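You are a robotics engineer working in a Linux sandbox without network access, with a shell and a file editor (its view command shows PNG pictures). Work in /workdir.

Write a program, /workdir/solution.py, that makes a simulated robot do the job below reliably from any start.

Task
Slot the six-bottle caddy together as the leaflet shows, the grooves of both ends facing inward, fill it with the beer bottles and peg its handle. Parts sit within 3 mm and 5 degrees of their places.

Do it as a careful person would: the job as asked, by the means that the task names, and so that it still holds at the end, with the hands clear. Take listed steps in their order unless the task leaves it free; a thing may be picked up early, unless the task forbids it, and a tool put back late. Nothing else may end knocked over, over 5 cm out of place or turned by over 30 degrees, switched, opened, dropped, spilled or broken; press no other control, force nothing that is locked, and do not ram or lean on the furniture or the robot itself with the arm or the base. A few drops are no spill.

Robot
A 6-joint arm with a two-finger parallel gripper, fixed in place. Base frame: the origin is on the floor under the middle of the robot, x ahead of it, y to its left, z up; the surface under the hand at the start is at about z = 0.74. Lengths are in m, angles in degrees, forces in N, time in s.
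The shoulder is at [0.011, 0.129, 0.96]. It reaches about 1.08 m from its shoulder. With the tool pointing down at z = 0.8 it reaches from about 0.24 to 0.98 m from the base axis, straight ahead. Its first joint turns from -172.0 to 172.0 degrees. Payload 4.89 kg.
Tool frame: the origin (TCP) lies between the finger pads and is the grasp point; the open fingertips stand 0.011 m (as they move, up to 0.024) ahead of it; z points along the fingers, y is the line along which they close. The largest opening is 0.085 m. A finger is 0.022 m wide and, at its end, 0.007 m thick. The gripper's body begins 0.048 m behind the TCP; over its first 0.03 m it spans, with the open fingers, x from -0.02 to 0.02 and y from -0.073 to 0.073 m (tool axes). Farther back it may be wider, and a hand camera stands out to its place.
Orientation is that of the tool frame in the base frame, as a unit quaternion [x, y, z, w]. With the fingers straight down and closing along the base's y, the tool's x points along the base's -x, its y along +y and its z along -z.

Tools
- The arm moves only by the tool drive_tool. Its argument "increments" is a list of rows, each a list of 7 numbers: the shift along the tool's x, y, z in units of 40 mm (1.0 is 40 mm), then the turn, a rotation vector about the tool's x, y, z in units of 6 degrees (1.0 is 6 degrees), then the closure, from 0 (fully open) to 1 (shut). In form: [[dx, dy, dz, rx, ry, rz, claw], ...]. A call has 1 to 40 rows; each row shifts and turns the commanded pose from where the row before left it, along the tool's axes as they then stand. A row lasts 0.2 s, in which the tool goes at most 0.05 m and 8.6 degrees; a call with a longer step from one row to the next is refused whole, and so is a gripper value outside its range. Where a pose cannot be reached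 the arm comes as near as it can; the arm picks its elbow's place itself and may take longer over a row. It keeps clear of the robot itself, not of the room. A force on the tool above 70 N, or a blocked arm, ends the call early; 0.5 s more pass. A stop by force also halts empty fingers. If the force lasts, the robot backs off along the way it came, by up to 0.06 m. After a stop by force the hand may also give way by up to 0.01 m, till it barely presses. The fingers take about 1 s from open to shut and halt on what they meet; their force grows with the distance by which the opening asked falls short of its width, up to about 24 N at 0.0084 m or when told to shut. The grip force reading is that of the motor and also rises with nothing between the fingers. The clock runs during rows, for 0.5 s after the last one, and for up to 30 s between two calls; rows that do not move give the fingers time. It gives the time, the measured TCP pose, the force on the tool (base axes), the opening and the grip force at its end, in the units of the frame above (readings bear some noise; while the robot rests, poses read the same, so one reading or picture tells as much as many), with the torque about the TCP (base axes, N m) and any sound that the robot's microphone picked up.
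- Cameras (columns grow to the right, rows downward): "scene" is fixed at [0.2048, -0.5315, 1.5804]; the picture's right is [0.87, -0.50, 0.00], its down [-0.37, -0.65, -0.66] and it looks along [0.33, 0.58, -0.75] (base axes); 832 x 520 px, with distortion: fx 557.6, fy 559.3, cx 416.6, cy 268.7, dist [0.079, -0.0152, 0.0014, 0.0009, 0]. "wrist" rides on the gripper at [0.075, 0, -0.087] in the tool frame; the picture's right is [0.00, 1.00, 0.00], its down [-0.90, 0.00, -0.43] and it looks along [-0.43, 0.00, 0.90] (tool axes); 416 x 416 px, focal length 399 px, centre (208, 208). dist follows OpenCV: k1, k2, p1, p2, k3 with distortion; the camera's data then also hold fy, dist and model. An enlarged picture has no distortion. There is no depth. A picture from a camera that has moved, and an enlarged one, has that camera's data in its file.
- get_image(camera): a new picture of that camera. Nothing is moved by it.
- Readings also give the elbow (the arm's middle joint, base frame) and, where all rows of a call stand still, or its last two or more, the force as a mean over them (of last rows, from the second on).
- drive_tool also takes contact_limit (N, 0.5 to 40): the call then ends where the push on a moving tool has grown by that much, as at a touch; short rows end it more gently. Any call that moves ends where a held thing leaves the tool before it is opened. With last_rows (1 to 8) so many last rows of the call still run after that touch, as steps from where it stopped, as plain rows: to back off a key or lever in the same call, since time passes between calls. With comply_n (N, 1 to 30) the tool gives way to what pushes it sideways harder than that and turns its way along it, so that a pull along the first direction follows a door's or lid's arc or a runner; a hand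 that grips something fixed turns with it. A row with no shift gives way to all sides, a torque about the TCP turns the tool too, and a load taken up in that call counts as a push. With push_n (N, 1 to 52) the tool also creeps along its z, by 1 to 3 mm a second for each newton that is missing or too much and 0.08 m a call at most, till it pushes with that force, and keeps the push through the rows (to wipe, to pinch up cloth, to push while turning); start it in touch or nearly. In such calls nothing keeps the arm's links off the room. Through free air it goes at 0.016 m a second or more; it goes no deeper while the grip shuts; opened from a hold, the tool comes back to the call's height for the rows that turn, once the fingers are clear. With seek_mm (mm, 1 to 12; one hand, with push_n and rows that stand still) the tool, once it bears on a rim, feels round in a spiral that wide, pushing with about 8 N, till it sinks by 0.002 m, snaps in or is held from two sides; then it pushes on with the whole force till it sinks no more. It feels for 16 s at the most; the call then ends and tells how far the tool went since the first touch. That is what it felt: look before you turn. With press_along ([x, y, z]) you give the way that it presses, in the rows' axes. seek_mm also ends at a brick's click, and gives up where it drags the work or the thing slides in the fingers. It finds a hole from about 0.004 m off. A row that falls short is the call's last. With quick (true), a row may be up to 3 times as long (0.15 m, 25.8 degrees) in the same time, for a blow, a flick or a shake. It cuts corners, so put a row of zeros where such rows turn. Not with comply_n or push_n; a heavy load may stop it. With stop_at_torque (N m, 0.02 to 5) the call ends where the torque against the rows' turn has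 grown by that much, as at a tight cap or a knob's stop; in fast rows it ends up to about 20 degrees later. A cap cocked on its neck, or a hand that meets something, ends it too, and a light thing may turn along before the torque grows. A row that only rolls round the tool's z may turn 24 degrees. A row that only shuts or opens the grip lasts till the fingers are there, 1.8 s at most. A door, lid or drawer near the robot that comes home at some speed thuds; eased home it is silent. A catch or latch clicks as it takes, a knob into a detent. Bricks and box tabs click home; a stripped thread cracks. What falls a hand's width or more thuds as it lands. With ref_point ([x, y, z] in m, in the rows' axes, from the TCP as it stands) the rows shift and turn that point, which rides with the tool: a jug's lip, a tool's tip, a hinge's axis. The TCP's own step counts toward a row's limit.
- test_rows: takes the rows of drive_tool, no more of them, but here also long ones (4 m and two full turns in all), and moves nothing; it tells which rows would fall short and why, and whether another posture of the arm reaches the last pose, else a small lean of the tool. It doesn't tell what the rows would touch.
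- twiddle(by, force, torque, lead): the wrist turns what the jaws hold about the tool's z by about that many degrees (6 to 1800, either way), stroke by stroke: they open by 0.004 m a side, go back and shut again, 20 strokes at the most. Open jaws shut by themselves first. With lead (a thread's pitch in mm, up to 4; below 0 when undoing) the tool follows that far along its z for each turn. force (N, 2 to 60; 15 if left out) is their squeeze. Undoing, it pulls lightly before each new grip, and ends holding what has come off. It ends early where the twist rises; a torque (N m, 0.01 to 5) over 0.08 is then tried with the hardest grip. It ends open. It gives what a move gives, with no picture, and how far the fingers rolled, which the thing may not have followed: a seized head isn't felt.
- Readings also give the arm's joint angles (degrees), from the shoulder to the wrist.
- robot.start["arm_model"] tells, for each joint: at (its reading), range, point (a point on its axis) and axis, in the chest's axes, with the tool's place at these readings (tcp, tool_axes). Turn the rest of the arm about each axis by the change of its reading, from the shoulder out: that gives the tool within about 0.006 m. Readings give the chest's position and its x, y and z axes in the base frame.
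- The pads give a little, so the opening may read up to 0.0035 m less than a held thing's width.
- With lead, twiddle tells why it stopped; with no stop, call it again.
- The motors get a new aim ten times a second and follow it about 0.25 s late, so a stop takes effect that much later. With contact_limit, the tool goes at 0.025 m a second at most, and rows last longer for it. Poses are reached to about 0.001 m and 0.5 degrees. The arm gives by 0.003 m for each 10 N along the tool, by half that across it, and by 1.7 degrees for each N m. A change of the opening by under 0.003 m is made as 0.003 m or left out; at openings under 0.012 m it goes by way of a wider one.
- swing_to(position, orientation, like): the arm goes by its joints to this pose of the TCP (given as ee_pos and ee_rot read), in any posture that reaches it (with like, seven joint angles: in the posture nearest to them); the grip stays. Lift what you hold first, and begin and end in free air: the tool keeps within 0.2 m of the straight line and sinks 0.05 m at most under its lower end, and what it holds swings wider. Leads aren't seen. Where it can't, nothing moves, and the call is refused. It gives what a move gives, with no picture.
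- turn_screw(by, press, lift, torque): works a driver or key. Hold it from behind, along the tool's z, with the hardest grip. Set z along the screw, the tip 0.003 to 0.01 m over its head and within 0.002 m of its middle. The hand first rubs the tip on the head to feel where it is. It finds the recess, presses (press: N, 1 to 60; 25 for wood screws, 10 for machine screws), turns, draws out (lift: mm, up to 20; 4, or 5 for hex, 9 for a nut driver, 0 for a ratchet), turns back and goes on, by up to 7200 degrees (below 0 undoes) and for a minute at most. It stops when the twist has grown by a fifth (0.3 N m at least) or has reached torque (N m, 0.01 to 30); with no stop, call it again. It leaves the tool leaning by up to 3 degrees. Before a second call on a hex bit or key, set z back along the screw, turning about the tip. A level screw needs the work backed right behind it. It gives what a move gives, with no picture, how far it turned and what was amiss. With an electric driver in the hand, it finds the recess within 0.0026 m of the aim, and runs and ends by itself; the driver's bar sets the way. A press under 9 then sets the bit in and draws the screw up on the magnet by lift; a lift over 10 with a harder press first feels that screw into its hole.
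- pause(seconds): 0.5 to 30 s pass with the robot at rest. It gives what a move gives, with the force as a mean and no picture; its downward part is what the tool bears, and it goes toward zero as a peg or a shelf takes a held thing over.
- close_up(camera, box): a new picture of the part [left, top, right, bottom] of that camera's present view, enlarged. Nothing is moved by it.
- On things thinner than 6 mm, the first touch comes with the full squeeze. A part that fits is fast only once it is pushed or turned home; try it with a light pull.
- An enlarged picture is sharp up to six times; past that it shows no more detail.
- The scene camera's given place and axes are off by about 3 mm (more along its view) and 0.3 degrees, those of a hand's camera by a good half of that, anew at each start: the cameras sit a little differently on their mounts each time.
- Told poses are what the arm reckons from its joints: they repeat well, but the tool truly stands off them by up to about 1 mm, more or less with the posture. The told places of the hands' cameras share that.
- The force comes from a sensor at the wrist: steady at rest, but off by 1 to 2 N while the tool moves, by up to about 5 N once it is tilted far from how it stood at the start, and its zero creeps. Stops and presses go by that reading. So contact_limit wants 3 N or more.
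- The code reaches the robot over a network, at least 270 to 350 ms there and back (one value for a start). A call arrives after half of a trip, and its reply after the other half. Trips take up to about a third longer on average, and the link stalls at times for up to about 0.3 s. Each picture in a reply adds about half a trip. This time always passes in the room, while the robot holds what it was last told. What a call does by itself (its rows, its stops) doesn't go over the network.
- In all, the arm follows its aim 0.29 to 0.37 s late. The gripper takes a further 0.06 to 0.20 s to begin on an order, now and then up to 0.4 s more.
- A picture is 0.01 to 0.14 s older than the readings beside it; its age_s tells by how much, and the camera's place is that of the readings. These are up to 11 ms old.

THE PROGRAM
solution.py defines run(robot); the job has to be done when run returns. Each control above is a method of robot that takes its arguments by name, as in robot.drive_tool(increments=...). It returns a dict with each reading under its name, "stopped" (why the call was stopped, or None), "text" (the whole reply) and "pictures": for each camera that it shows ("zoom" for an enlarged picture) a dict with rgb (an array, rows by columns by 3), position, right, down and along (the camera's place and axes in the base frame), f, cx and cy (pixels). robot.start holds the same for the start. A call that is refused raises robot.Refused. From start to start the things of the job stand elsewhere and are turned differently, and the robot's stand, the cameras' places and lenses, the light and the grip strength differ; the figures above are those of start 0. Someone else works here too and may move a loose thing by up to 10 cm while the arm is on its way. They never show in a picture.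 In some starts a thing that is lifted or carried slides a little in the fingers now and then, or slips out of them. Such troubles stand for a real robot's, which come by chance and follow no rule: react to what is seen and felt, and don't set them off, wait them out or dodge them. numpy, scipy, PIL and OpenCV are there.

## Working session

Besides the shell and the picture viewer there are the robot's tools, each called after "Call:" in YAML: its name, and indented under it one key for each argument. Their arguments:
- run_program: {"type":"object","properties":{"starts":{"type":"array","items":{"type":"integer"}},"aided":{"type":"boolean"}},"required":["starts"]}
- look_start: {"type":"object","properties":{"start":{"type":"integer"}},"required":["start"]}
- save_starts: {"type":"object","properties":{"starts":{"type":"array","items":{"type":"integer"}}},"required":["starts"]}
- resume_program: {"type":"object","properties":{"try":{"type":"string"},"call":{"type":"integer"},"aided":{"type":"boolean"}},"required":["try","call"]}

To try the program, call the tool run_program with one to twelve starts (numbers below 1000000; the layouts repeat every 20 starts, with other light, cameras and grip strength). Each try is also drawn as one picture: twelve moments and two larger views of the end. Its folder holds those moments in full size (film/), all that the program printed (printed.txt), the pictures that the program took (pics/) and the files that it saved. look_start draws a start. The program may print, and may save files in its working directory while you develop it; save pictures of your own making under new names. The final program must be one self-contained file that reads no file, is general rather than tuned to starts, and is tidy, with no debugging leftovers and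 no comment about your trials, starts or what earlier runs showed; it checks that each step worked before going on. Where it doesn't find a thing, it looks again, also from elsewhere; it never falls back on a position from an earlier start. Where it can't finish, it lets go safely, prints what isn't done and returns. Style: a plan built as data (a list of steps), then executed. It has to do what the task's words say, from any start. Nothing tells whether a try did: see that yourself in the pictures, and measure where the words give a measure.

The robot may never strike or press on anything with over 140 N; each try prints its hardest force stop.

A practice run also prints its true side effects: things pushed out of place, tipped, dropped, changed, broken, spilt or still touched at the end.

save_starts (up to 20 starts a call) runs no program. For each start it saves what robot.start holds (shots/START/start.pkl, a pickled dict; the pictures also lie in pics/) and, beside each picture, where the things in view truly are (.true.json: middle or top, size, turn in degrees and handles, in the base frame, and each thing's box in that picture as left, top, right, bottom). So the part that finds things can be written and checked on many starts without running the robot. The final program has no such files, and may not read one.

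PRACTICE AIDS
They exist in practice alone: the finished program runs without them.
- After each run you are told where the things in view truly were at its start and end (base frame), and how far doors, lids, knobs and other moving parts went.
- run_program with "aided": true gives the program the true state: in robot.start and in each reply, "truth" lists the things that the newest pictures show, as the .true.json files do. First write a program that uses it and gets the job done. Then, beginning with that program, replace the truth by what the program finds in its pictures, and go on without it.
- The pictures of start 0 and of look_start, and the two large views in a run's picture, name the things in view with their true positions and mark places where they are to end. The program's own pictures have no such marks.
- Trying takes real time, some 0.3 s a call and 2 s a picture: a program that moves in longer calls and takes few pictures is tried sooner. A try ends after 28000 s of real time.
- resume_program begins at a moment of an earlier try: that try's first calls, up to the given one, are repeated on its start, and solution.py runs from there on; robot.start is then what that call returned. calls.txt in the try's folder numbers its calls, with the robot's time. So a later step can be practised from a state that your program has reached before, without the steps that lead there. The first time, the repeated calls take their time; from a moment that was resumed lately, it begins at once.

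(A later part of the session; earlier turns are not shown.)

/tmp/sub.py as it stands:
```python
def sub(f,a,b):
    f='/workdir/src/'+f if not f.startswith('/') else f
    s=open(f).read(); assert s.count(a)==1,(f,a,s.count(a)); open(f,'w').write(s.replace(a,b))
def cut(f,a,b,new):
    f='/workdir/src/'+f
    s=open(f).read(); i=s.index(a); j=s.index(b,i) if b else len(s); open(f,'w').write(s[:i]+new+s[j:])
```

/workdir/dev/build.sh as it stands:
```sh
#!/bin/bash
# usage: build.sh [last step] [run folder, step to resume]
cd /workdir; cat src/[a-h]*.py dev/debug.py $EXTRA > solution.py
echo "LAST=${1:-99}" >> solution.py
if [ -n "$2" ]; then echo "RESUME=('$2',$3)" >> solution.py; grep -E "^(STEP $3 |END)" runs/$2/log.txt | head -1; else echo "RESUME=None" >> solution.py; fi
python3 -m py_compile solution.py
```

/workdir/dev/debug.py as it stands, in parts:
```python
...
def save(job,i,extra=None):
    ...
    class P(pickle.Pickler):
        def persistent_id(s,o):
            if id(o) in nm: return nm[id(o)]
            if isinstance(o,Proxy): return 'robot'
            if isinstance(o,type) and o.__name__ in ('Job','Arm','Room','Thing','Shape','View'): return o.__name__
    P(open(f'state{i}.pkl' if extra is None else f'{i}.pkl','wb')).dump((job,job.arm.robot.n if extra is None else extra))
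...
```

```bash
cd /workdir && cat src/g1*.py
```

```text
# ---------------------------------------------------------------- moving and seeing

class Trouble(Exception):
    """A step did not work out."""


class Missing(Trouble):
    """A thing is not where it was last known to be."""

    def __init__(self, thing, text):
        super().__init__(text)
        self.thing = thing


# How far a fit may move a thing: three shifts and three turns.
AT_REST, ASKEW = (1.5, 1.5, 0.3, 0.1, 0.1, 0.5), (3, 3, 2, 3, 3, 3)
IN_HAND, SLID = (1, 0.8, 0.4, 0.2, 0.6, 0.2), (1.5, 0.8, 3, 0.2, 2, 0.2)
LEANING = (0.3, 0.3, 0.1, 0.1, 0.7, 0.2)
GROUP, SCENE = (1.5, 1.5, 0.7, 0.08, 0.08, 1), (1.5, 1.5, 1.5, 0.12, 0.12, 0.12)
SIDES = ((0, 0), (60, 0), (-60, 0), (0, -25), (120, 0), (-120, 0))


def vantage(target, distance, yaw, lean=0.0):
    """The tool pose that has the target a little above the middle of the hand camera's picture."""
    T = tool_pose([0, 0, 0], yaw, lean)
    camera = T @ MOUNT
    return shifted(T, target - unit(camera[:3, 2] - 0.15 * camera[:3, 1]) * distance - camera[:3, 3])


def brown(view, T):
    """Whether the picture is brown where a peg at T has its head."""
    pixels = view.project(apply(T, np.outer([-8, -12, -16, -20], UP)))
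    red, green, blue = np.median(view.sample(pixels[None])[0], axis=0)
    return 1.06 < red / green < 1.5 and 1.0 < green / blue < 1.45


class Site:
    """The arm, what it holds and what it knows of the table."""

    def __init__(self, robot):
        self.arm, self.room = Arm(robot), Room()
        self.floor, self.trays, self.rise = None, [], 0.0
        self.load, self.gripped = None, None
        self.surveys, self.ends_lean = 0, False

    def members(self, base):
        return [thing for thing in self.room.things if thing.base is base]

    def built(self, *kinds):
        return [thing for thing in self.members(self.floor) if thing.kind in kinds or not kinds]

    def spare(self, kind):
        return [thing for thing in self.room.things if thing.kind is kind and thing.base is not self.floor]

    def group(self, base, *but):
        """The floor or a tray with the parts that are firm on it, as one shape, and everything else."""
        wobbly = (BOTTLES,) if base is self.floor else (ENDS, PEGS)
        firm = [base] + [thing for thing in self.members(base) if thing not in but and thing.kind not in wobbly]
        shape = assembly((thing.shape, inverse(base.pose) @ thing.pose) for thing in firm)
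        return shape, self.room.bodies(*but, *firm)

    def move_group(self, base, T):
        change = T @ inverse(base.pose)
        for thing in (base, *self.members(base)):
            thing.pose = change @ thing.pose

    def level(self, base):
        return (FLOOR_Z if base is self.floor else TRAY_Z) + self.rise

    def check(self, stopped):
        """Passes on why a move stopped, unless the part has gone from the fingers."""
        if self.load:
            part, hold = self.load
            part.pose = self.arm.pose @ hold
            if self.arm.width < part.kind.width / 2:
                self.load = None
                raise Missing(part, f"the {part.kind.name} slipped out of the fingers")
        return stopped

    def go(self, goal):
        path = self.room.route(self.arm.pose, goal, self.arm.width, self.load)
        if path is None or self.load and self.load[0].base is self.floor:
            raise Trouble("no clear way for the hand")
        if self.check(self.arm.drive(path)):
            raise Trouble("the hand met something on its way")

    def shift(self, offset, step=10.0, **options):
        return self.check(self.arm.shift(offset, step, **options))

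    def tour(self, goals, clearance=20):
        """Takes the hand to each of those poses that it can get to."""
        for T in goals:
            if self.room.gaps([T], self.arm.width, self.load)[0] > clearance and \
                    self.room.route(self.arm.pose, T, self.arm.width, self.load):
                self.go(T)
                yield T

    def visit(self, target, distance, sides):
        return self.tour(vantage(target, distance, *side) for side in sides)

    def park(self):
        """Takes the hand up and out of the scene camera's way."""
        self.go(tool_pose([380, -np.sign(self.arm.scene["position"][1]) * 250, 1150]))

    def survey(self):
        """Finds the floor and both trays with what they hold; each new survey looks from elsewhere."""
        arm, self.room, self.trays = self.arm, Room(), []
        x, aside = 430 + 45 * (self.surveys % 4), 70 * (-1) ** self.surveys * (self.surveys > 0)
        self.surveys += 1
        stops = sorted((-280, 90, 460), reverse=bool(arm.pose[1, 3] > 90))
        views = [arm.look() for _ in self.tour(tool_pose([x, y + aside, 1190]) for y in stops)]

        def find(shape, z, turn, what):
            stances = [pose(z=z, yaw=a) for a in range(0, turn, 4)]
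            for fit in spot(views, shape, stances, (400, 950), (-550, 700), 5):
                if fit.support() > 0.3:
                    return fit.pose
            raise Trouble(f"{what} was not found")

        floor = find(FLOOR, FLOOR_Z, 180, "the caddy's floor")
        self.floor = self.room.add(FLOOR, floor @ pose(yaw=0 if floor[:3, 0] @ (floor[:3, 3] - BASE) > 0 else 180))
        self.room.add(LEAFLET, pose(*floor[:2, 3], TABLE_Z))
        for contents in (BOARD_TRAY, BOTTLE_TRAY):
            tray = self.room.add(TRAY, np.eye(4))
            for kind, seat in contents:
                self.room.add(kind.shape, seat, kind, (tray, seat), tray)
            self.move_group(tray, find(self.group(tray)[0], TRAY_Z, 360, "a tray"))
            self.trays.append(tray)
        self.calibrate()
        for view in views:
            view.camera = view.told @ arm.hand_fix
        for tray in self.trays:
            if not self.locate(tray, views, 12, (0,), 0.35):
                raise Trouble("a tray has moved")
        self.tell_slats(views)

    def tell_slats(self, views):
        """The two reddest slats are the red ones."""
        def redness(slat):
            points = apply(slat.pose, corners(np.linspace(-80, 80, 9), [0], 0))
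            view = min(views, key=lambda v: np.linalg.norm(v.camera[:3, 3] - slat.pose[:3, 3]))
            red, green, blue = np.median(view.sample(view.project(points)[None])[0], axis=0)
            return red / (green + blue)

        for slat in sorted(self.spare(MAPLE), key=redness)[-2:]:
            slat.kind = RED

    def calibrate(self):
        """Finds how both cameras truly sit, from the floor seen from several sides."""
        arm, floor = self.arm, self.floor.pose
        others = self.room.bodies(self.floor)
        sides = ((340, 0, -25), (430, 60, 18), (450, 100, 0), (220, 100, 0), (220, 0, 0), (220, -100, 0),
                 (450, -100, 0), (430, -60, 18))
        views = [arm.look(apply(floor, FLOOR.skin)) for _ in self.tour(vantage(floor[:3, 3], *side) for side in sides)]

        def seen_by(view):
            return lambda v: view.camera @ inverse(view.told @ motion(v[6:])) @ floor @ motion(v[:6])

        fit = adjust([(view, FLOOR, seen_by(view)) for view in views], others,
                     (5, 5, 0.3, 0.05, 0.05, 3, 2, 2, 2, 0.25, 0.25, 0.25), (11, *WIDE))
        if len(views) < 3 or min(map(fit.support, range(len(views)))) < 0.4:
            raise Trouble("the caddy's floor has moved")
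        arm.hand_fix, floor = motion(fit.values[6:]), floor @ motion(fit.values[:6])
        self.floor.pose, self.rise = floor, floor[2, 3] - FLOOR_Z
        self.park()
        arm.scene_fix = np.eye(4)
        view = arm.look_from_afar(apply(floor, FLOOR.skin * 1.2))
        guess, = search([view], FLOOR, [shifted(floor, -floor[:3, 3] * [1, 1, 0])], about(25, floor[0, 3]),
                        about(25, floor[1, 3]), 2, 1)
        fit = fit_pose([view], FLOOR, guess, (3, 3, 3, 0.2, 0.2, 0.3), others)
        if fit.support() < 0.4:
            raise Trouble("the caddy's floor has moved")
        arm.scene_fix = floor @ inverse(fit.pose)

    def views(self, *things):
        """A picture from the hand and one from afar that shows those things."""
        near = self.arm.look()
        self.check(None)
        return near, self.arm.look_from_afar(np.concatenate([apply(thing.pose, thing.shape.skin) for thing in things]))

    def sight(self, base, *loose):
        """Measures a group, the loose (thing, sigmas) and the held part against each other with both cameras.

        Tells for each loose thing how well it was seen.
        """
        loose = list(loose) + ([(self.load[0], IN_HAND)] if self.load else [])
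        ends = [thing for thing in self.members(base) if thing.kind is ENDS]
        views = self.views(base, *ends, *(thing for thing, _ in loose))
        ends = ends if base is self.floor and self.ends_lean else []
        for end in ends:
            leans = [base.pose @ end.seat @ motion([0, 0, 0, 0, lean, 0]) for lean in (0, -1.2, 1.2, -2.4, 2.4)]
            found = likeliest(views, END, leans, (1, 1, 1, 0, 1, 0), self.room.bodies(end)).pose
            end.pose = leans[0] @ motion(vector(inverse(leans[0]) @ found) * [0, 0, 0, 0, 1, 0])
        loose = [(end, LEANING) for end in ends] + loose
        supports = self.match(base, loose, *views)
        if self.load and self.slid(*views):
            supports = self.match(base, loose, *views)
        return supports[len(ends):]

    def match(self, base, loose, near, far):
        """The fit behind sight; it also sets the far view's camera right."""
        things = [thing for thing, _ in loose]
        shape, others = self.group(base, *things)
        origin = pose(*base.pose[:2, 3], self.level(base), heading(base.pose))
        starts = [origin] + [thing.pose for thing in things]
        pivots = [levelled(T) for T in starts]
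        if self.load:
            starts[-1], pivots[-1] = self.arm.pose @ self.gripped, self.arm.pads()

        def placer(k, pivot, start):
            return lambda v: about_frame(pivot, v[6 * k:6 * k + 6]) @ start

        def from_afar(place):
            return lambda v: about_frame(origin, v[:6]) @ place(v)

        shapes = [shape] + [thing.shape for thing in things]
        places = [placer(k, *pair) for k, pair in enumerate(zip(pivots, starts), 1)]
        sightings = [sighting for shape, place in zip(shapes, places)
                     for sighting in ((near, shape, place), (far, shape, from_afar(place)))]
        sigmas = np.concatenate([SCENE, GROUP, *(s for _, s in loose)])
        fit = adjust(sightings, others, sigmas, NEAR)
        if min(fit.support(0), fit.support(1)) < 0.75:
            wider = adjust(sightings, others, sigmas, (12, *WIDE))
            if (wider.agreed - fit.agreed)[:2].sum() > 0.15 * fit.shown[:2].sum() + 8:
                fit = wider
        if base is self.floor and fit.support(slice(2)) < 0.6:
            raise Missing(base, "the caddy is not where it was")
        poses = [place(fit.values) for place in places]
        if fit.support(slice(2)) > 0.4:
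            self.move_group(base, poses[0])
        for thing, T in zip(things, poses[1:]):
            thing.pose = T
        if self.load:
            self.load = things[-1], inverse(self.arm.pose) @ poses[-1]
        far.camera = inverse(about_frame(origin, fit.values[:6])) @ far.camera
        return [fit.support(slice(2 * k, 2 * k + 2)) for k in range(1, len(shapes))]

    def slid(self, near, far):
        """Whether the part has slid in the fingers, which only the far view shows well; if so, takes its new hold."""
        part, pads = self.load[0], self.arm.pads()
        views, others = (near, far), self.room.bodies(part)
        now = fit_pose(views, part.shape, part.pose, IN_HAND, others, NEAR[-1:], pads)
        if now.support(1) > 0.85 or now.shown[1] < 20:
            return False

        def gain(fit):
            return fit.agreed[1] - now.agreed[1] + 0.7 * min(0, fit.agreed[0] - now.agreed[0])

        guesses = (shifted(about_frame(pads, [0, 0, 0, 0, pitch, 0]) @ part.pose, -UP * drop)
                   for drop in range(-4, 13, 4) for pitch in (-4, 0, 4))
        best = max((fit_pose(views, part.shape, T, SLID, others, NEAR, pads) for T in guesses), key=gain)
        if gain(best) < 8 + 0.12 * now.shown[1] or travel(part.shape, best.pose, part.pose) < 2.5:
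            return False
        self.gripped = inverse(self.arm.pose) @ best.pose
        return True

    def locate(self, base, views, reach, turns, needed):
        """Moves a group to where the views show it, within reach of its last place; tells whether they do."""
        shape, others = self.group(base)
        stances = [pose(z=self.level(base), yaw=heading(base.pose) + turn) for turn in turns]
        for fit in spot(views, shape, stances, *(about(reach, v) for v in base.pose[:2, 3]), 4, others):
            if fit.support() > needed:
                self.move_group(base, fit.pose)
                return True
        return False

    def find_group(self, base):
        """Looks for the caddy or a tray round its last place, from one side after another."""
        for _ in self.visit(base.pose[:3, 3], 520, SIDES):
            views = [self.arm.look(), self.arm.look_from_afar(apply(base.pose, circle(300, 50, 8)))]
            if self.locate(base, views, 140, range(-44, 45, 4), 0.5):
                return

    def find_part(self, part):
        """Looks for a part in its tray and where it was last, then round that place, and then round its tray."""
        tray, seat = part.home
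        self.find_group(tray)
        last, foot = part.pose, pose(*part.kind.tips.mean(0))
        tilts = [about_frame(foot, [0, 0, 0, a, b, 0]) for a, b in product((0, -6, 6), repeat=2)]
        for T in [tray.pose @ seat] + [last] * (part.base is not tray):
            if self.confirm(part, [T @ tilt for tilt in tilts], ASKEW):
                return
        ring = sorted(apply(tray.pose, circle(200, 0, 8)), key=lambda place: np.linalg.norm(place - last[:3, 3]))
        stances = [shifted(T, UP * (z + self.rise)) for T in part.kind.rests() for z in (TABLE_Z, TRAY_Z)]
        for sides, (x, y, _) in product((SIDES, SIDES[::-1]), [last[:3, 3], *ring]):
            for _ in islice(self.visit(np.array([x, y, TABLE_Z]), 380, sides), 1):
                view, others = self.arm.look(), self.room.bodies(part, *self.trays)
                for fit in spot([view], part.shape, stances, about(130, x), about(130, y), 2.5, others, 16):
                    log('  part?', view.n, fit.pose[:3, 3], fit.pose[2, 2], '%.2f' % fit.support(), fit.shown, self.rests(part, fit.pose), brown(view, fit.pose))
                    if fit.support() > 0.5 and self.rests(part, fit.pose) and (part.kind is not PEGS or brown(view, fit.pose)):
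                        turned = [along(fit.pose, z=z) @ motion([0, 0, 0, 180, 0, 0]) for z in (-28, -43.5)]
                        if self.confirm(part, [fit.pose] + turned * int(fit.pose[2, 2] < 0.5), FLAT):
                            return
        raise Trouble(f"the {part.kind.name} was not found again")

    def rests(self, part, T):
        """Whether the part at T rests on the tray or the table under it."""
        points = apply(T, part.shape.skin)
        on_tray = any(np.all(np.abs(apply(inverse(tray.pose), points.mean(0))[:2]) < (154, 144)) for tray in self.trays)
        return abs((TRAY_Z if on_tray else TABLE_Z) + self.rise - points[:, 2].min()) < 5

    def confirm(self, part, guesses, sigmas):
        """Takes the best of the guesses as the part's pose if it holds from close by, from two sides."""
        points = apply(guesses[0], part.shape.skin)
        distance = 240 + np.ptp(points, axis=0).max() * 0.7
        views = [self.arm.look(points, 160) for _ in islice(self.visit(points.mean(0), distance, SIDES[1:]), 2)]
        if len(views) < 2:
            return False
        fit = likeliest(views, part.shape, guesses, sigmas, self.room.bodies(part, *self.trays))
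        log('  confirm', [v.n for v in views], vector(fit.pose), fit.agreed / (fit.shown + 3))
        if fit.support() > 0.6:
            part.pose, part.base = fit.pose, None
        return part.pose is fit.pose
```

```bash
cd /workdir && cat src/g2*.py src/h*.py
```

```text
# ---------------------------------------------------------------- fitting a part

DOWNWARD, FORWARD = np.array([0.0, 0.0, -1.0]), np.array([1.0, 0.0, 0.0])
STANDOFF, LEAD_IN, HOVER, FREE = 45.0, 14.0, 5.0, np.inf


class Guesses:
    """Where an opening may truly be, as shifts and turns of the seat, narrowed down by tries that missed."""

    def __init__(self, tips, way, play):
        rng = np.random.default_rng(0)
        scatter = rng.normal(size=(600, 4)) * rng.choice([0.45, 0.9], size=(600, 1))
        scatter[0] = 0
        scale = np.where(np.isfinite(play), np.clip(np.array(play) / 0.55, 1, 3), 0)
        self.tips, self.play = tips, play
        self.offsets = np.column_stack([scatter[:, :3] * scale, scatter[:, 3:] * 0.2 * way])
        self.places = np.array([apply(motion(v), tips) for v in self.offsets])
        self.weights = np.ones(len(scatter))

    def fits(self, place, tips=slice(None)):
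        return np.all(np.abs(self.places - place)[:, tips] < self.play, axis=(1, 2))

    def best(self):
        if np.all(self.weights == 1):
            return np.eye(4)
        return motion(self.offsets[np.argmax([self.weights @ self.fits(place) for place in self.places])])

    def missed(self, T, blamed):
        place = apply(T, self.tips)
        self.weights = self.weights * np.where(self.fits(place), 0.2, np.where(self.fits(place, blamed), 0.4, 0.99))


class Fitting:
    """Brings the held part along a straight way to its seat on a base; left is how far it still has to go."""

    def __init__(self, site, base, seat, way, start=None):
        self.site, self.arm, self.base, self.seat, self.way = site, site.arm, base, seat, way
        self.part, self.felt = site.load[0], np.eye(4)
        self.start = self.left() if start is None else start

    def goal(self, left=0.0):
        return along(self.base.pose @ self.seat @ self.felt, *(-self.way * left))

    def direction(self):
        return self.goal()[:3, :3] @ self.way

    def miss(self, left=0.0):
        """Where each leading corner of the part is from its place, in the seat's axes."""
        tips = self.part.kind.tips
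        return apply(inverse(self.goal(left)) @ self.arm.pose @ self.site.load[1], tips) - tips

    def left(self):
        return -self.miss().mean(0) @ self.way

    def sight(self):
        self.site.sight(self.site.floor, *([] if self.base is self.site.floor else [(self.base, AT_REST)]))

    def back_out(self, left):
        if self.left() < left - 1:
            self.site.shift(self.direction() * (self.left() - left), 3)

    def align(self, left, play):
        """Brings the part in line with its seat, that far short of it.

        The arm leaves out small steps and lands a little off its aim, anew each time. So each
        correction goes by way of a larger step, and later ones only nudge the aim.
        """
        arm, tips, shifts, turns = self.arm, self.part.kind.tips, 0, 0
        for attempt in range(12):
            allowed = np.clip(0.35 * np.array(play), 0.18, 1.0) * (1.3 + 0.1 * attempt)
            miss, place = self.miss(left), arm.pose @ self.site.load[1]
            tilt = vector(inverse(self.goal()) @ place)[3:]
            twisted = np.abs(tilt).max() > 0.45 or np.any(np.abs(miss - miss.mean(0)) > 0.8 * allowed)
            if not twisted and np.all(np.abs(miss) <= allowed):
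                return
            turns += twisted
            change = -np.r_[miss.mean(0) / (1 + shifts), tilt * twisted / np.clip(turns, 1, 3)]
            shifts = min(shifts + 1, 2) if np.linalg.norm(miss.mean(0)) < 2 else 0
            pivot = self.goal()
            pivot[:3, 3] = apply(place, tips).mean(0)
            detour = np.r_[1.3 * (self.way == 0) - 2 * self.way, self.way * twisted]
            tool, aside = (about_frame(pivot, change + extra) @ arm.pose for extra in (0, detour))
            self.site.check(arm.drive(between(arm.pose, aside, 4, 1.5) + [aside, tool, tool]))
            if twisted:
                arm.look(apply(place, tips))

    def feel(self, level, give):
        """Steps past an edge that is met that far from the seat; gives the corners that bear on it, if any."""
        arm, direction = self.arm, self.direction()
        force, torque = arm.force, arm.torque
        for left in np.arange(level - 3, max(level - 10 - give, 0), -6):
            self.site.shift(direction * max(1.5, self.left() - left), 5)
            twist = (arm.torque - torque) @ arm.pose[:3, 1] * (len(self.part.kind.tips) > 1)
            if (force - arm.force) @ direction > 2.5 or abs(twist) > 0.1:
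                levers = apply(self.part.pose, self.part.kind.tips) - arm.pose[:3, 3]
                blamed = np.flatnonzero(np.cross(direction, levers) @ arm.pose[:3, 1] * twist > 0)
                return list(blamed if len(blamed) else range(len(levers)))
        return []

    def thread(self, level, play, give=0):
        """Gets the part past an edge that it meets that far from its seat and that leaves it this play."""
        guesses = Guesses(self.part.kind.tips, self.way, play)
        self.advance(level + HOVER, slack=12)
        if self.left() > level + HOVER + 2.5:
            self.site.gripped = inverse(self.arm.pose) @ shifted(self.part.pose, self.direction() * (self.left() - level))
            self.site.shift(self.direction() * -HOVER, 3)
        for _ in range(14):
            self.sight()
            self.felt = guesses.best()
            self.align(level + HOVER, play)
            tried = inverse(self.base.pose @ self.seat) @ self.part.pose
            blamed = self.feel(level, give)
            if not blamed:
                return
            guesses.missed(tried, blamed)
            self.back_out(level + HOVER)
        raise Trouble(f"the {self.part.kind.name} does not go in")

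    def advance(self, left, past=0.0, limit=4.0, slack=3.0):
        """Moves the part straight on till it is that far from its seat, or up to past farther till it meets something.

        After a light touch it goes on as long as it gets farther; it may end short by the slack.
        """
        before = np.inf
        while left + 2.5 < self.left() < before - 1.5 or past and before == np.inf:
            start, before, slow = self.arm.pose, self.left(), max(left, 3)
            marks = np.r_[np.linspace(before, slow, int(max(before - slow, 0) / 4) + 2)[1:],
                          np.arange(slow - 1.5, left - past - 0.1, -1.5)]
            path = [shifted(start, self.direction() * (before - mark)) for mark in marks if mark < before]
            self.site.check(self.arm.drive(path, contact_limit=limit))
        if self.left() > left + slack:
            raise Trouble(f"the {self.part.kind.name} caught on its way")


def centred(hold, planned):
    """The hold once the pads have centred the part and turned it parallel to them."""
    change = vector(hold @ inverse(planned))
    return motion(change * [1, 0, 1, 0, 1, 0]) @ planned


class Job(Site):
    """The kinds of step that the plan is made of."""

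    fitting = None

    def stances(self, part, poses, grip, way, lefts, clearance=0.8):
        """Those poses of a part at which the hand fits, and along the way that leads to them; the roomiest first."""
        kind, found = part.kind, []
        for T in poses:
            back = -way if way is DOWNWARD else -T[:3, :3] @ way
            tools = [shifted(T @ grip, back * left) for left in np.linspace(*lefts, 6)]
            if skeleton(tools[0]) is not None:
                coming = [along(tools[0], z=-share * STANDOFF) for share in (0, 0.5, 1)]
                gap = min(self.room.gaps(coming, kind.opening, but=[part], most=8).min(),
                          self.room.gaps(tools, kind.width, but=[part], most=8).min())
                if gap > clearance:
                    found.append((abs(roll(tools[0])) / 60 - gap, T))
        return [T for _, T in sorted(found, key=lambda pair: pair[0])]

    def choose(self, kind, seats, way, lefts):
        """A part of that kind, the pose to think of it in and a grip, for which every move is possible."""
        parts = [part for part in self.spare(kind) if part.base is None] or self.spare(kind)
        parts.sort(key=lambda part: -np.linalg.norm(part.pose[:2, 3]))
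        for clearance, grip, part in product((0.8, -1), kind.grips, parts):
            starts = self.stances(part, kind.turned(part.pose), grip, DOWNWARD, (0, kind.lift), clearance)[:2]
            ends = self.stances(part, seats, grip, way, lefts, clearance)[:2] if starts else ()
            for start, end in product(starts, ends):
                if self.room.route(shifted(start @ grip, UP * kind.lift), along(end, *(-way * lefts[1])) @ grip,
                                   kind.width, (part, inverse(grip))):
                    return part, start, grip
        raise Trouble(f"no way to bring the {kind.name} to its place")

    def take(self, part, grip, sigmas=FLAT):
        """Looks at the part from close by and shuts the fingers on it."""
        arm, kind = self.arm, part.kind

        def look():
            fit = fit_pose([arm.look()], kind.shape, part.pose, sigmas, self.room.bodies(part, *self.trays))
            if fit.support() < 0.35:
                raise Missing(part, f"the {kind.name} is not where it was")
            part.pose = fit.pose

        if abs(arm.width - kind.opening) > 3:
            arm.grip(kind.opening)
        self.go(along(part.pose @ grip, z=-STANDOFF))
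        if part.base in self.trays:
            self.sight(part.base)
        look()
        if arm.move(part.pose @ grip, 5, contact_limit=6) and arm.move(part.pose @ grip, 3, contact_limit=6):
            raise Missing(part, f"the fingers met something at the {kind.name}")
        look()
        arm.grip(0)
        if abs(arm.width - kind.width) > 3.5:
            raise Missing(part, f"the fingers missed the {kind.name}")
        self.gripped = centred(inverse(arm.pose) @ part.pose, inverse(grip))
        self.load = part, self.gripped

    def let_go(self):
        part, self.load, self.fitting = self.load[0], None, None
        self.arm.grip(part.kind.opening)
        self.arm.move(along(self.arm.pose, z=-STANDOFF), 8)

    def show(self, tool):
        """Holds the part up at that tool pose, turned broadside to the scene camera, and measures the hold."""
        (part, hold), eye = self.load, np.array(self.arm.scene["position"]) * 1000
        middle = pose(*apply(tool @ hold, part.shape.skin).mean(0))
        poses = {turn: about_frame(middle, [0, 0, 0, 0, 0, turn]) @ tool for turn in range(-80, 81, 20)}

        def worth(turn):
            T = poses[turn]
            seen = 1 - hidden(apply(T @ hold, part.shape.skin), eye, robot_bodies(T, self.arm.width), 0).mean()
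            facing = 1 if part.kind.is_round() else abs(T[:3, 1] @ unit((eye - middle[:3, 3]) * [1, 1, 0]))
            return seen * min(facing, 0.75) - abs(turn) / 600

        if next(self.tour((poses[turn] for turn in sorted(poses, key=worth, reverse=True)), 5), None) is not None:
            self.sight(self.floor)

    def bring(self, kind, base, seats, way, lefts):
        """Takes a part, unless one is held, and brings it to where its way into one of the seats begins."""
        if not self.load:
            part, start, grip = self.choose(kind, [base.pose @ seat for seat in seats], way, lefts)
            part.pose = start
            self.take(part, grip)
            part.base = None
            self.shift((part.pose[:3, 2] if part.pose[2, 2] > 0.9 else UP) * kind.lift, 4)
        part, hold = self.load
        ends = self.stances(part, [base.pose @ seat for seat in seats], inverse(hold), way, lefts, -6)
        if not ends:
            raise Trouble(f"no room for the hand at the place of the {kind.name}")
        fitting = Fitting(self, base, inverse(base.pose) @ ends[0], way, lefts[1])
        hover = fitting.goal(fitting.start)
        top = max(apply(thing.pose, thing.shape.skin)[:, 2].max() for thing in (self.floor, *self.built()))
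        rise = max(top + 20 - apply(hover, part.shape.skin)[:, 2].min(), 10)
        self.show(raised(hover @ inverse(hold), (hover @ inverse(hold))[2, 3] + rise))
        self.go(fitting.goal(fitting.start) @ inverse(self.load[1]))
        self.fitting = fitting
        return fitting

    def lower(self, kind, base, seats, gates):
        """Lowers a part of that kind to one of the seats, past the gates: (distance from the seat, play) pairs."""
        fitting = self.bring(kind, base, seats, DOWNWARD, (0, gates[0][0] + LEAD_IN))
        for gate in gates:
            fitting.thread(*gate)
        fitting.advance(0, 8, kind.push, min(gates[-1][0] / 2, 10))
        part, seat = fitting.part, base.pose @ fitting.seat
        self.let_go()
        part.pose = seat @ pose(*(inverse(seat) @ part.pose)[:2, 3])
        part.base, part.seat = self.floor, inverse(self.floor.pose) @ seat
        self.make_sure(part)

    def make_sure(self, part):
        """Checks that a part that was let go sits in its place."""
        seen = self.sight(self.floor, (part, AT_REST))[0] > 0.4 or self.confirm(part, [part.pose], AT_REST)
        miss = vector(inverse(self.floor.pose @ part.seat) @ part.pose)
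        log('  placed', miss, 'floor', vector(self.floor.pose))
        good = seen and np.linalg.norm(miss[:3]) < 3 and np.linalg.norm(miss[3:]) < 5
        part.base = self.floor if good else None
        if not good:
            text = f"the {part.kind.name} does not sit in its place"
            raise Trouble(text) if seen else Missing(part, text)

    def place(self, kind, seat, gates):
        self.lower(kind, self.floor, kind.turned(seat), gates)

    def holes(self, handle):
        """Where the holes of both ends are along the handle, the rear one first."""
        return np.sort([apply(inverse(handle.pose) @ end.pose, [0, 0, HOLE_Z])[0] for end in self.built(ENDS)])

    def push_handle(self, fitting, weights):
        """Pushes on till that mean of the holes is at the handle's middle; the ends lean along with the handle."""
        for _ in range(4):
            fitting.sight()
            short = self.holes(fitting.part) @ weights
            log('  holes', self.holes(fitting.part), 'left', fitting.left(), [vector(inverse(self.floor.pose @ e.seat) @ e.pose) for e in self.built(ENDS)])
            if short < 0.8:
                return
            self.shift(fitting.direction() * short, 3, contact_limit=4)

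    def start_handle(self, gate):
        """Pushes the handle through one end until it balances there."""
        seats = HANDLES.turned(pose(z=HOLE_Z + HANDLE_HEIGHT / 2))
        fitting = self.bring(HANDLES, self.floor, seats, FORWARD, (END_X, gate[0] + LEAD_IN))
        fitting.thread(*gate)
        fitting.advance(END_X, limit=5)
        self.ends_lean = True
        self.push_handle(fitting, (1, 0))
        self.let_go()
        fitting.part.base, fitting.part.seat = self.floor, fitting.seat

    def finish_handle(self, gate):
        """Takes the handle between the ends and pushes it on through the other one."""
        handle, = self.built(HANDLES)
        if not self.load:
            hole = along(self.floor.pose @ handle.seat, x=-END_X, z=-HANDLE_HEIGHT / 2)
            poses = [hole @ motion([0, 0, 0, 0, tilt, 0]) @ pose(x, 0, HANDLE_HEIGHT / 2)
                     for x in (-12, -4, 4, 12) for tilt in range(-8, 9, 2)]
            views = self.views(self.floor, handle)
            handle.pose = likeliest(views, HANDLE, poses, (4, 0.7, 0.7, 0.5, 2, 1), self.room.bodies(handle)).pose
            self.sight(self.floor, (handle, (1, 0.5, 0.5, 0.5, 1, 1)))
            log('  holes', self.holes(handle), vector(inverse(self.floor.pose @ handle.seat) @ handle.pose), [vector(inverse(self.floor.pose @ e.seat) @ e.pose) for e in self.built(ENDS)])
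            left = -(inverse(self.floor.pose @ handle.seat) @ handle.pose)[0, 3]
            fitting = [grip for grip in SECOND_HOLDS
                       if self.stances(handle, [self.floor.pose @ handle.seat], grip, FORWARD, (0, left))
                       and self.stances(handle, [handle.pose], grip, DOWNWARD, (0, 0))]
            if not fitting:
                raise Trouble("no room for the hand on the handle")
            self.take(handle, fitting[0], (2, 0.5, 0.3, 0, 0.3, 0.5))
        fitting = self.fitting = Fitting(self, self.floor, handle.seat, FORWARD)
        fitting.sight()
        fitting.align(fitting.left(), (FREE, 1.5, 1.5))
        fitting.thread(*gate)
        fitting.advance(12)
        self.shift(DOWNWARD * 2.5, 3)
        fitting.advance(0)
        self.push_handle(fitting, (0.5, 0.5))
        self.shift(fitting.direction() * fitting.left(), 3)
        fitting.sight()
        log('  holes', self.holes(fitting.part), 'left', fitting.left(), [vector(inverse(self.floor.pose @ e.seat) @ e.pose) for e in self.built(ENDS)])
        self.let_go()
        self.sight(self.floor, (handle, (2, 0.5, 0.5, 0.2, 0.2, 0.2)))
        log('  holes', self.holes(handle), vector(inverse(self.floor.pose @ handle.seat) @ handle.pose), [vector(inverse(self.floor.pose @ e.seat) @ e.pose) for e in self.built(ENDS)])

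    def peg(self, outward, gate):
        """Sets a peg in the handle's hole at the far or the near end."""
        handle, = self.built(HANDLES)
        side = np.sign(handle.pose[:3, 0] @ self.floor.pose[:3, 0]) * outward
        seats = [pose(side * PEG_X, 0, 28, 90 * (1 + side) + yaw) for yaw in range(-75, 76, 25)]
        self.lower(PEGS, handle, seats, [gate])

    def recover(self, trouble):
        """Gets clear, back along the way in, and looks for what went missing."""
        arm, fitting, self.fitting = self.arm, self.fitting, None
        if self.load and fitting:
            fitting.back_out(fitting.start)
        elif not self.load:
            arm.grip(max(arm.width + 12, 30) if arm.asked == 0 else arm.asked)
            if self.room.gaps([arm.pose], arm.width)[0] < 10:
                arm.move(along(arm.pose, z=-STANDOFF), 5, contact_limit=10)
        if isinstance(trouble, Missing) and trouble.thing is self.floor:
            self.find_group(self.floor)
        elif isinstance(trouble, Missing) and trouble.thing.base is not self.floor:
            self.find_part(trouble.thing)

    def withdraw(self):
        """Sets down what is still held, where it came from, and takes the hand clear."""
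        if self.load and self.load[0].base is None:
            part, hold = self.load
            tray, seat = part.home
            for _ in self.tour((along(T, z=part.kind.lift + 10) @ inverse(hold) for T in part.kind.turned(tray.pose @ seat)), 0):
                self.shift(DOWNWARD * (part.kind.lift + 12), 2, contact_limit=4)
                break
            else:
                return
        if self.load:
            self.let_go()
        self.park()


# ---------------------------------------------------------------- the plan

# The leaflet stands behind the caddy and leans back; this wedge, placed by the caddy's floor, holds it.
LEAFLET = Shape().solid([(x, y, z) for y in about(230) for x, z in ((145, 0), (400, 0), (210, 250), (400, 250))])


def slats(kind, layer):
    return [(kind.name, Job.place, kind, pose(0, y, 28 * layer), [(SHOULDER - 28 * (layer - 1), (0.9, 0.55, FREE))])
            for y in about(GROOVE_Y)]


PLAN = [
    ("find the parts", Job.survey),
    *[("end", Job.place, ENDS, pose(x, 0, 0, yaw), [(TENON, (0.55, 0.9, FREE))]) for x, yaw in ((END_X, 180), (-END_X, 0))],
    *slats(MAPLE, 1), *slats(RED, 2), *slats(MAPLE, 3),
    ("long divider", Job.place, LONG, pose(0, 0, 60), [(END_TOP + 6, (3, FREE, FREE)), (6, (0.7, 0.5, FREE))]),
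    *[("short divider", Job.place, SHORT, pose(x, 0, 60, 90), [(84, (1.1, FREE, FREE)), (30, (0.75, 0.75, FREE))])
      for x in about(NOTCH_X)],
    *[("bottle", Job.place, BOTTLES, pose(x, y, 166), [(165, (3, 3, FREE)), (84, (2.5, 2.5, FREE))])
      for x in (2 * NOTCH_X, 0, -2 * NOTCH_X) for y in about(NOTCH_X)],
    ("handle, first end", Job.start_handle, (END_X + 6 + HANDLE_HALF, (FREE, 0.7, 0.8), 8)),
    ("handle, second end", Job.finish_handle, (HANDLE_HALF - END_X + 6, (FREE, 0.7, 0.8), 8)),
    *[("peg", Job.peg, outward, (15.5, (0.55, 0.55, FREE))) for outward in (1, -1)],
]


def carry_out(job, action, arguments):
    """Tries a step a few times; gives what stood in its way, if it can't be done."""
    trouble = None
    for _ in range(5):
        try:
            if trouble:
                job.recover(trouble)
            return action(job, *arguments)
        except (Trouble, job.arm.robot.Refused) as new:
            trouble = new
    return trouble


def run(robot):
    job = Job(robot)
    for done, (_, action, *arguments) in enumerate(PLAN):
        trouble = carry_out(job, action, arguments)
        if trouble:
            print(f"Stopped: {trouble}. Not done: {', '.join(name for name, *_ in PLAN[done:])}.")
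            break
    else:
        print("The caddy is built, filled and pegged.")
    try:
        job.recover(None)
        job.withdraw()
    except (Trouble, robot.Refused) as trouble:
        print(f"The hand could not withdraw: {trouble}.")
```

```bash
cd /workdir && sed -i "s/('Job','Arm','Room','Thing','Shape','View')/('Job','Arm','Room','Thing','Shape','View','Fitting')/" dev/debug.py && bash dev/build.sh && cat dev/lib.py dev/truth.py dev/show.py dev/crop.py; ls /tmp/sub.py; df -h /workdir | tail -1
```

```text
import glob,pickle,sys,time,json
exec(''.join(open(f).read() for f in sorted(glob.glob('/workdir/src/[a-h]*.py'))))
np.set_printoptions(precision=2,suppress=True,linewidth=170)
def toolpose(r):
    T=np.eye(4); T[:3,:3]=Rotation.from_quat(r['ee_rot']).as_matrix(); T[:3,3]=np.array(r['ee_pos'])*1000; return T
def draw(view,bodies,k=2,blockers=()):
    im=cv2.resize(view.rgb,None,fx=k,fy=k,interpolation=cv2.INTER_CUBIC)
    for shape,T in bodies:
        px=visible_edges(view,shape,T,list(blockers))[1]
        for p in px: cv2.circle(im,(int((p[0]*k-.5)*16),int((p[1]*k-.5)*16)),12,(0,255,0),-1,cv2.LINE_AA,4)
    return im
def write(n,im): cv2.imwrite('/workdir/view/'+n+'.png',np.ascontiguousarray(im[...,::-1]))
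def grid(ims,c):
    ims=list(ims)
    while len(ims)%c: ims.append(np.zeros_like(ims[0]))
    return np.vstack([np.hstack(ims[i:i+c]) for i in range(0,len(ims),c)])
def _setstate(s,d): s.__dict__.update(d); s.tone=cv2.GaussianBlur(np.sqrt(s.rgb.astype(np.float32)+8),(0,0),0.7)
View.__setstate__=_setstate
def load(path):
    class U(pickle.Unpickler):
        def persistent_load(s,k): return None if k=='robot' else globals()[k]
    return U(open(path,'rb')).load()
def pictures(run):
    R=glob.glob(f'/workdir/runs/{run}*')[0]
    order=[int(l) for l in open(R+'/order.txt')]
    return dict(zip(order[::-1],sorted(glob.glob(R+'/pics/*.png'),key=lambda f:int(f.split('/')[-1].split('_')[0]))[::-1]))
def getview(path,fix=None):
    d=json.load(open(path[:-4]+'.json')); d['rgb']=cv2.imread(path)[...,::-1].copy(); v=View(d)
    if fix is not None: v.camera=v.told@fix
    return v
# usage: truth.py run name-substring: prints changes of the true places
import sys,pickle,glob,numpy as np
def records(run):
    f=open(glob.glob(f'/workdir/runs/{run}*')[0]+'/truth.pkl','rb')
    while True:
        try: yield pickle.load(f)
        except Exception: return
if __name__=='__main__':
  seen=[]
  for n,T,tr in records(sys.argv[1]):
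    if len(sys.argv)>3 and not int(sys.argv[3])<=n<=int(sys.argv[4]): continue
    for t in (tr if isinstance(tr,list) else tr['things']):
        if sys.argv[2] in t['name']:
            k=(t['name'],tuple(t['centre']),t.get('yaw'),t.get('tilt'))
            if k not in seen: seen.append(k); print(n,*k)
# usage: show.py run n [n ...]: pictures with the last fit that used them
import sys,pickle,glob,cv2,numpy as np
run=glob.glob(f'/workdir/runs/{sys.argv[1]}*')[0]; want=[int(a) for a in sys.argv[2:]]
f=open(run+'/fits.pkl','rb'); last={}
while True:
    try: recs=pickle.load(f)
    except Exception: break
    for n in {n for n,_ in recs}: last[n]=[p for m,p in recs if m==n]
order=[int(l) for l in open(run+'/order.txt')]; files=dict(zip(order[::-1],sorted(glob.glob(run+'/pics/*.png'),key=lambda f:int(f.split('/')[-1].split('_')[0]))[::-1]))
ims=[]; k=1.5 if len(want)<=4 else 1
for n in want:
    im=cv2.imread(files[n]); im=cv2.resize(im,None,fx=k,fy=k,interpolation=cv2.INTER_CUBIC)
    for P,c in zip(last.get(n,[]),[(0,255,0),(255,255,0),(255,0,255)]*9):
        for p in P: cv2.circle(im,(int((p[0]*k-.5)*16),int((p[1]*k-.5)*16)),12,c,-1,cv2.LINE_AA,4)
    cv2.putText(im,str(n),(4,16),0,.5,(0,255,255)); ims.append(cv2.resize(im,(int(416*k),)*2))
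c=2 if len(want)<=4 else 3
c=min(c,len(ims))
while len(ims)%c: ims.append(np.zeros_like(ims[0]))
cv2.imwrite('/workdir/view/p.png',np.vstack([np.hstack(ims[i:i+c]) for i in range(0,len(ims),c)]))
# usage: crop.py run n x0 y0 x1 y1 [n x0 ...]
import sys,pickle,glob,cv2,numpy as np
run=glob.glob(f'/workdir/runs/{sys.argv[1]}*')[0]; a=[int(x) for x in sys.argv[2:]]
f=open(run+'/fits.pkl','rb'); last={}
while True:
    try: recs=pickle.load(f)
    except Exception: break
    for n in {n for n,_ in recs}: last[n]=[p for m,p in recs if m==n]
order=[int(l) for l in open(run+'/order.txt')]; files=dict(zip(order[::-1],sorted(glob.glob(run+'/pics/*.png'),key=lambda f:int(f.split('/')[-1].split('_')[0]))[::-1]))
ims=[]
for n,x0,y0,x1,y1 in np.reshape(a,(-1,5)):
    im=cv2.imread(files[n]); print(im.shape); k=500/(x1-x0); im=cv2.resize(im[y0:y1,x0:x1],(500,500),interpolation=cv2.INTER_CUBIC)
    for P,c in zip(last.get(n,[]),[(0,255,0),(255,0,0),(255,0,255)]*9):
        for p in P: cv2.circle(im,(int(((p[0]-x0)*k-.5)*16),int(((p[1]-y0)*k-.5)*16)),24,c,-1,cv2.LINE_AA,4)
    ims.append(im)
cv2.imwrite('/workdir/view/p.png',np.hstack(ims))
/tmp/sub.py
/dev/vda        252G  4.7G   77G   6% /
```

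Call:
run_program:
  starts: [31]
  aided: true

```text
start 31: the program ran to its end; ended at 1901 s after 882 calls; force stops 0; side effects: none; picture: runs/028_start31/film.png
truly, at the start (base frame, m): caddy floor middle [0.76, 0.034, 0.749], turned -95.0 degrees; caddy end middle [0.782, 0.458, 0.854], turned -90.0 degrees; handle peg middle [0.793, -0.413, 0.762], turned -49.0 degrees; caddy end middle [0.782, -0.386, 0.854], turned 90.0 degrees; handle peg middle [0.596, -0.447, 0.746], turned 8.0 degrees; maple slat middle [0.764, 0.374, 0.765], turned 0.0 degrees; maple slat middle [0.764, 0.272, 0.765], turned 0.0 degrees; red slat middle [0.764, 0.408, 0.765], turned 0.0 degrees; red slat middle [0.764, 0.306, 0.765], turned 0.0 degrees; maple slat middle [0.764, 0.238, 0.765], turned 0.0 degrees; maple slat middle [0.764, 0.34, 0.765], turned 0.0 degrees; long divider middle [0.585, 0.34, 0.784], turned -90.0 degrees; short divider middle [0.629, 0.413, 0.781], turned -90.0 degrees; short divider middle [0.629, 0.267, 0.781], turned -90.0 degrees; small beer bottle middle [0.622, -0.242, 0.837], turned -150.0 degrees; small beer bottle middle [0.722, -0.242, 0.837], turned -125.0 degrees
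truly, at the end (base frame, m): caddy floor middle [0.76, 0.035, 0.749], turned -95.0 degrees; caddy end middle [0.77, 0.14, 0.852], turned -95.0 degrees; handle peg middle [0.793, -0.413, 0.762], turned -49.0 degrees; caddy end middle [0.751, -0.067, 0.852], turned 85.0 degrees; handle peg middle [0.596, -0.447, 0.746], turned 8.0 degrees; red slat middle [0.695, 0.043, 0.8], turned -95.0 degrees; maple slat middle [0.695, 0.043, 0.828], turned -95.0 degrees; maple slat middle [0.695, 0.042, 0.772], turned -95.0 degrees; small beer bottle middle [0.721, -0.03, 0.841], turned 174.0 degrees; small beer bottle middle [0.727, 0.037, 0.841], turned -101.0 degrees; small beer bottle middle [0.733, 0.105, 0.841], turned -14.0 degrees; small beer bottle middle [0.787, -0.035, 0.841], turned 10.0 degrees; small beer bottle middle [0.796, 0.03, 0.841], turned -25.0 degrees; small beer bottle middle [0.801, 0.097, 0.841], turned -60.0 degrees; oak handle bar middle [0.761, 0.039, 0.936], turned -95.0 degrees
12 373 the bottle does not sit in its place
12 402 the bottle does not sit in its place
15 513 the bottle does not sit in its place
16 569 the bottle does not sit in its place
20 738 the peg is not where it was
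20 783 the peg slipped out of the fingers
20 832 the fingers met something at the peg
20 850 the fingers met something at the peg
gave up 20 the fingers met something at the peg
```

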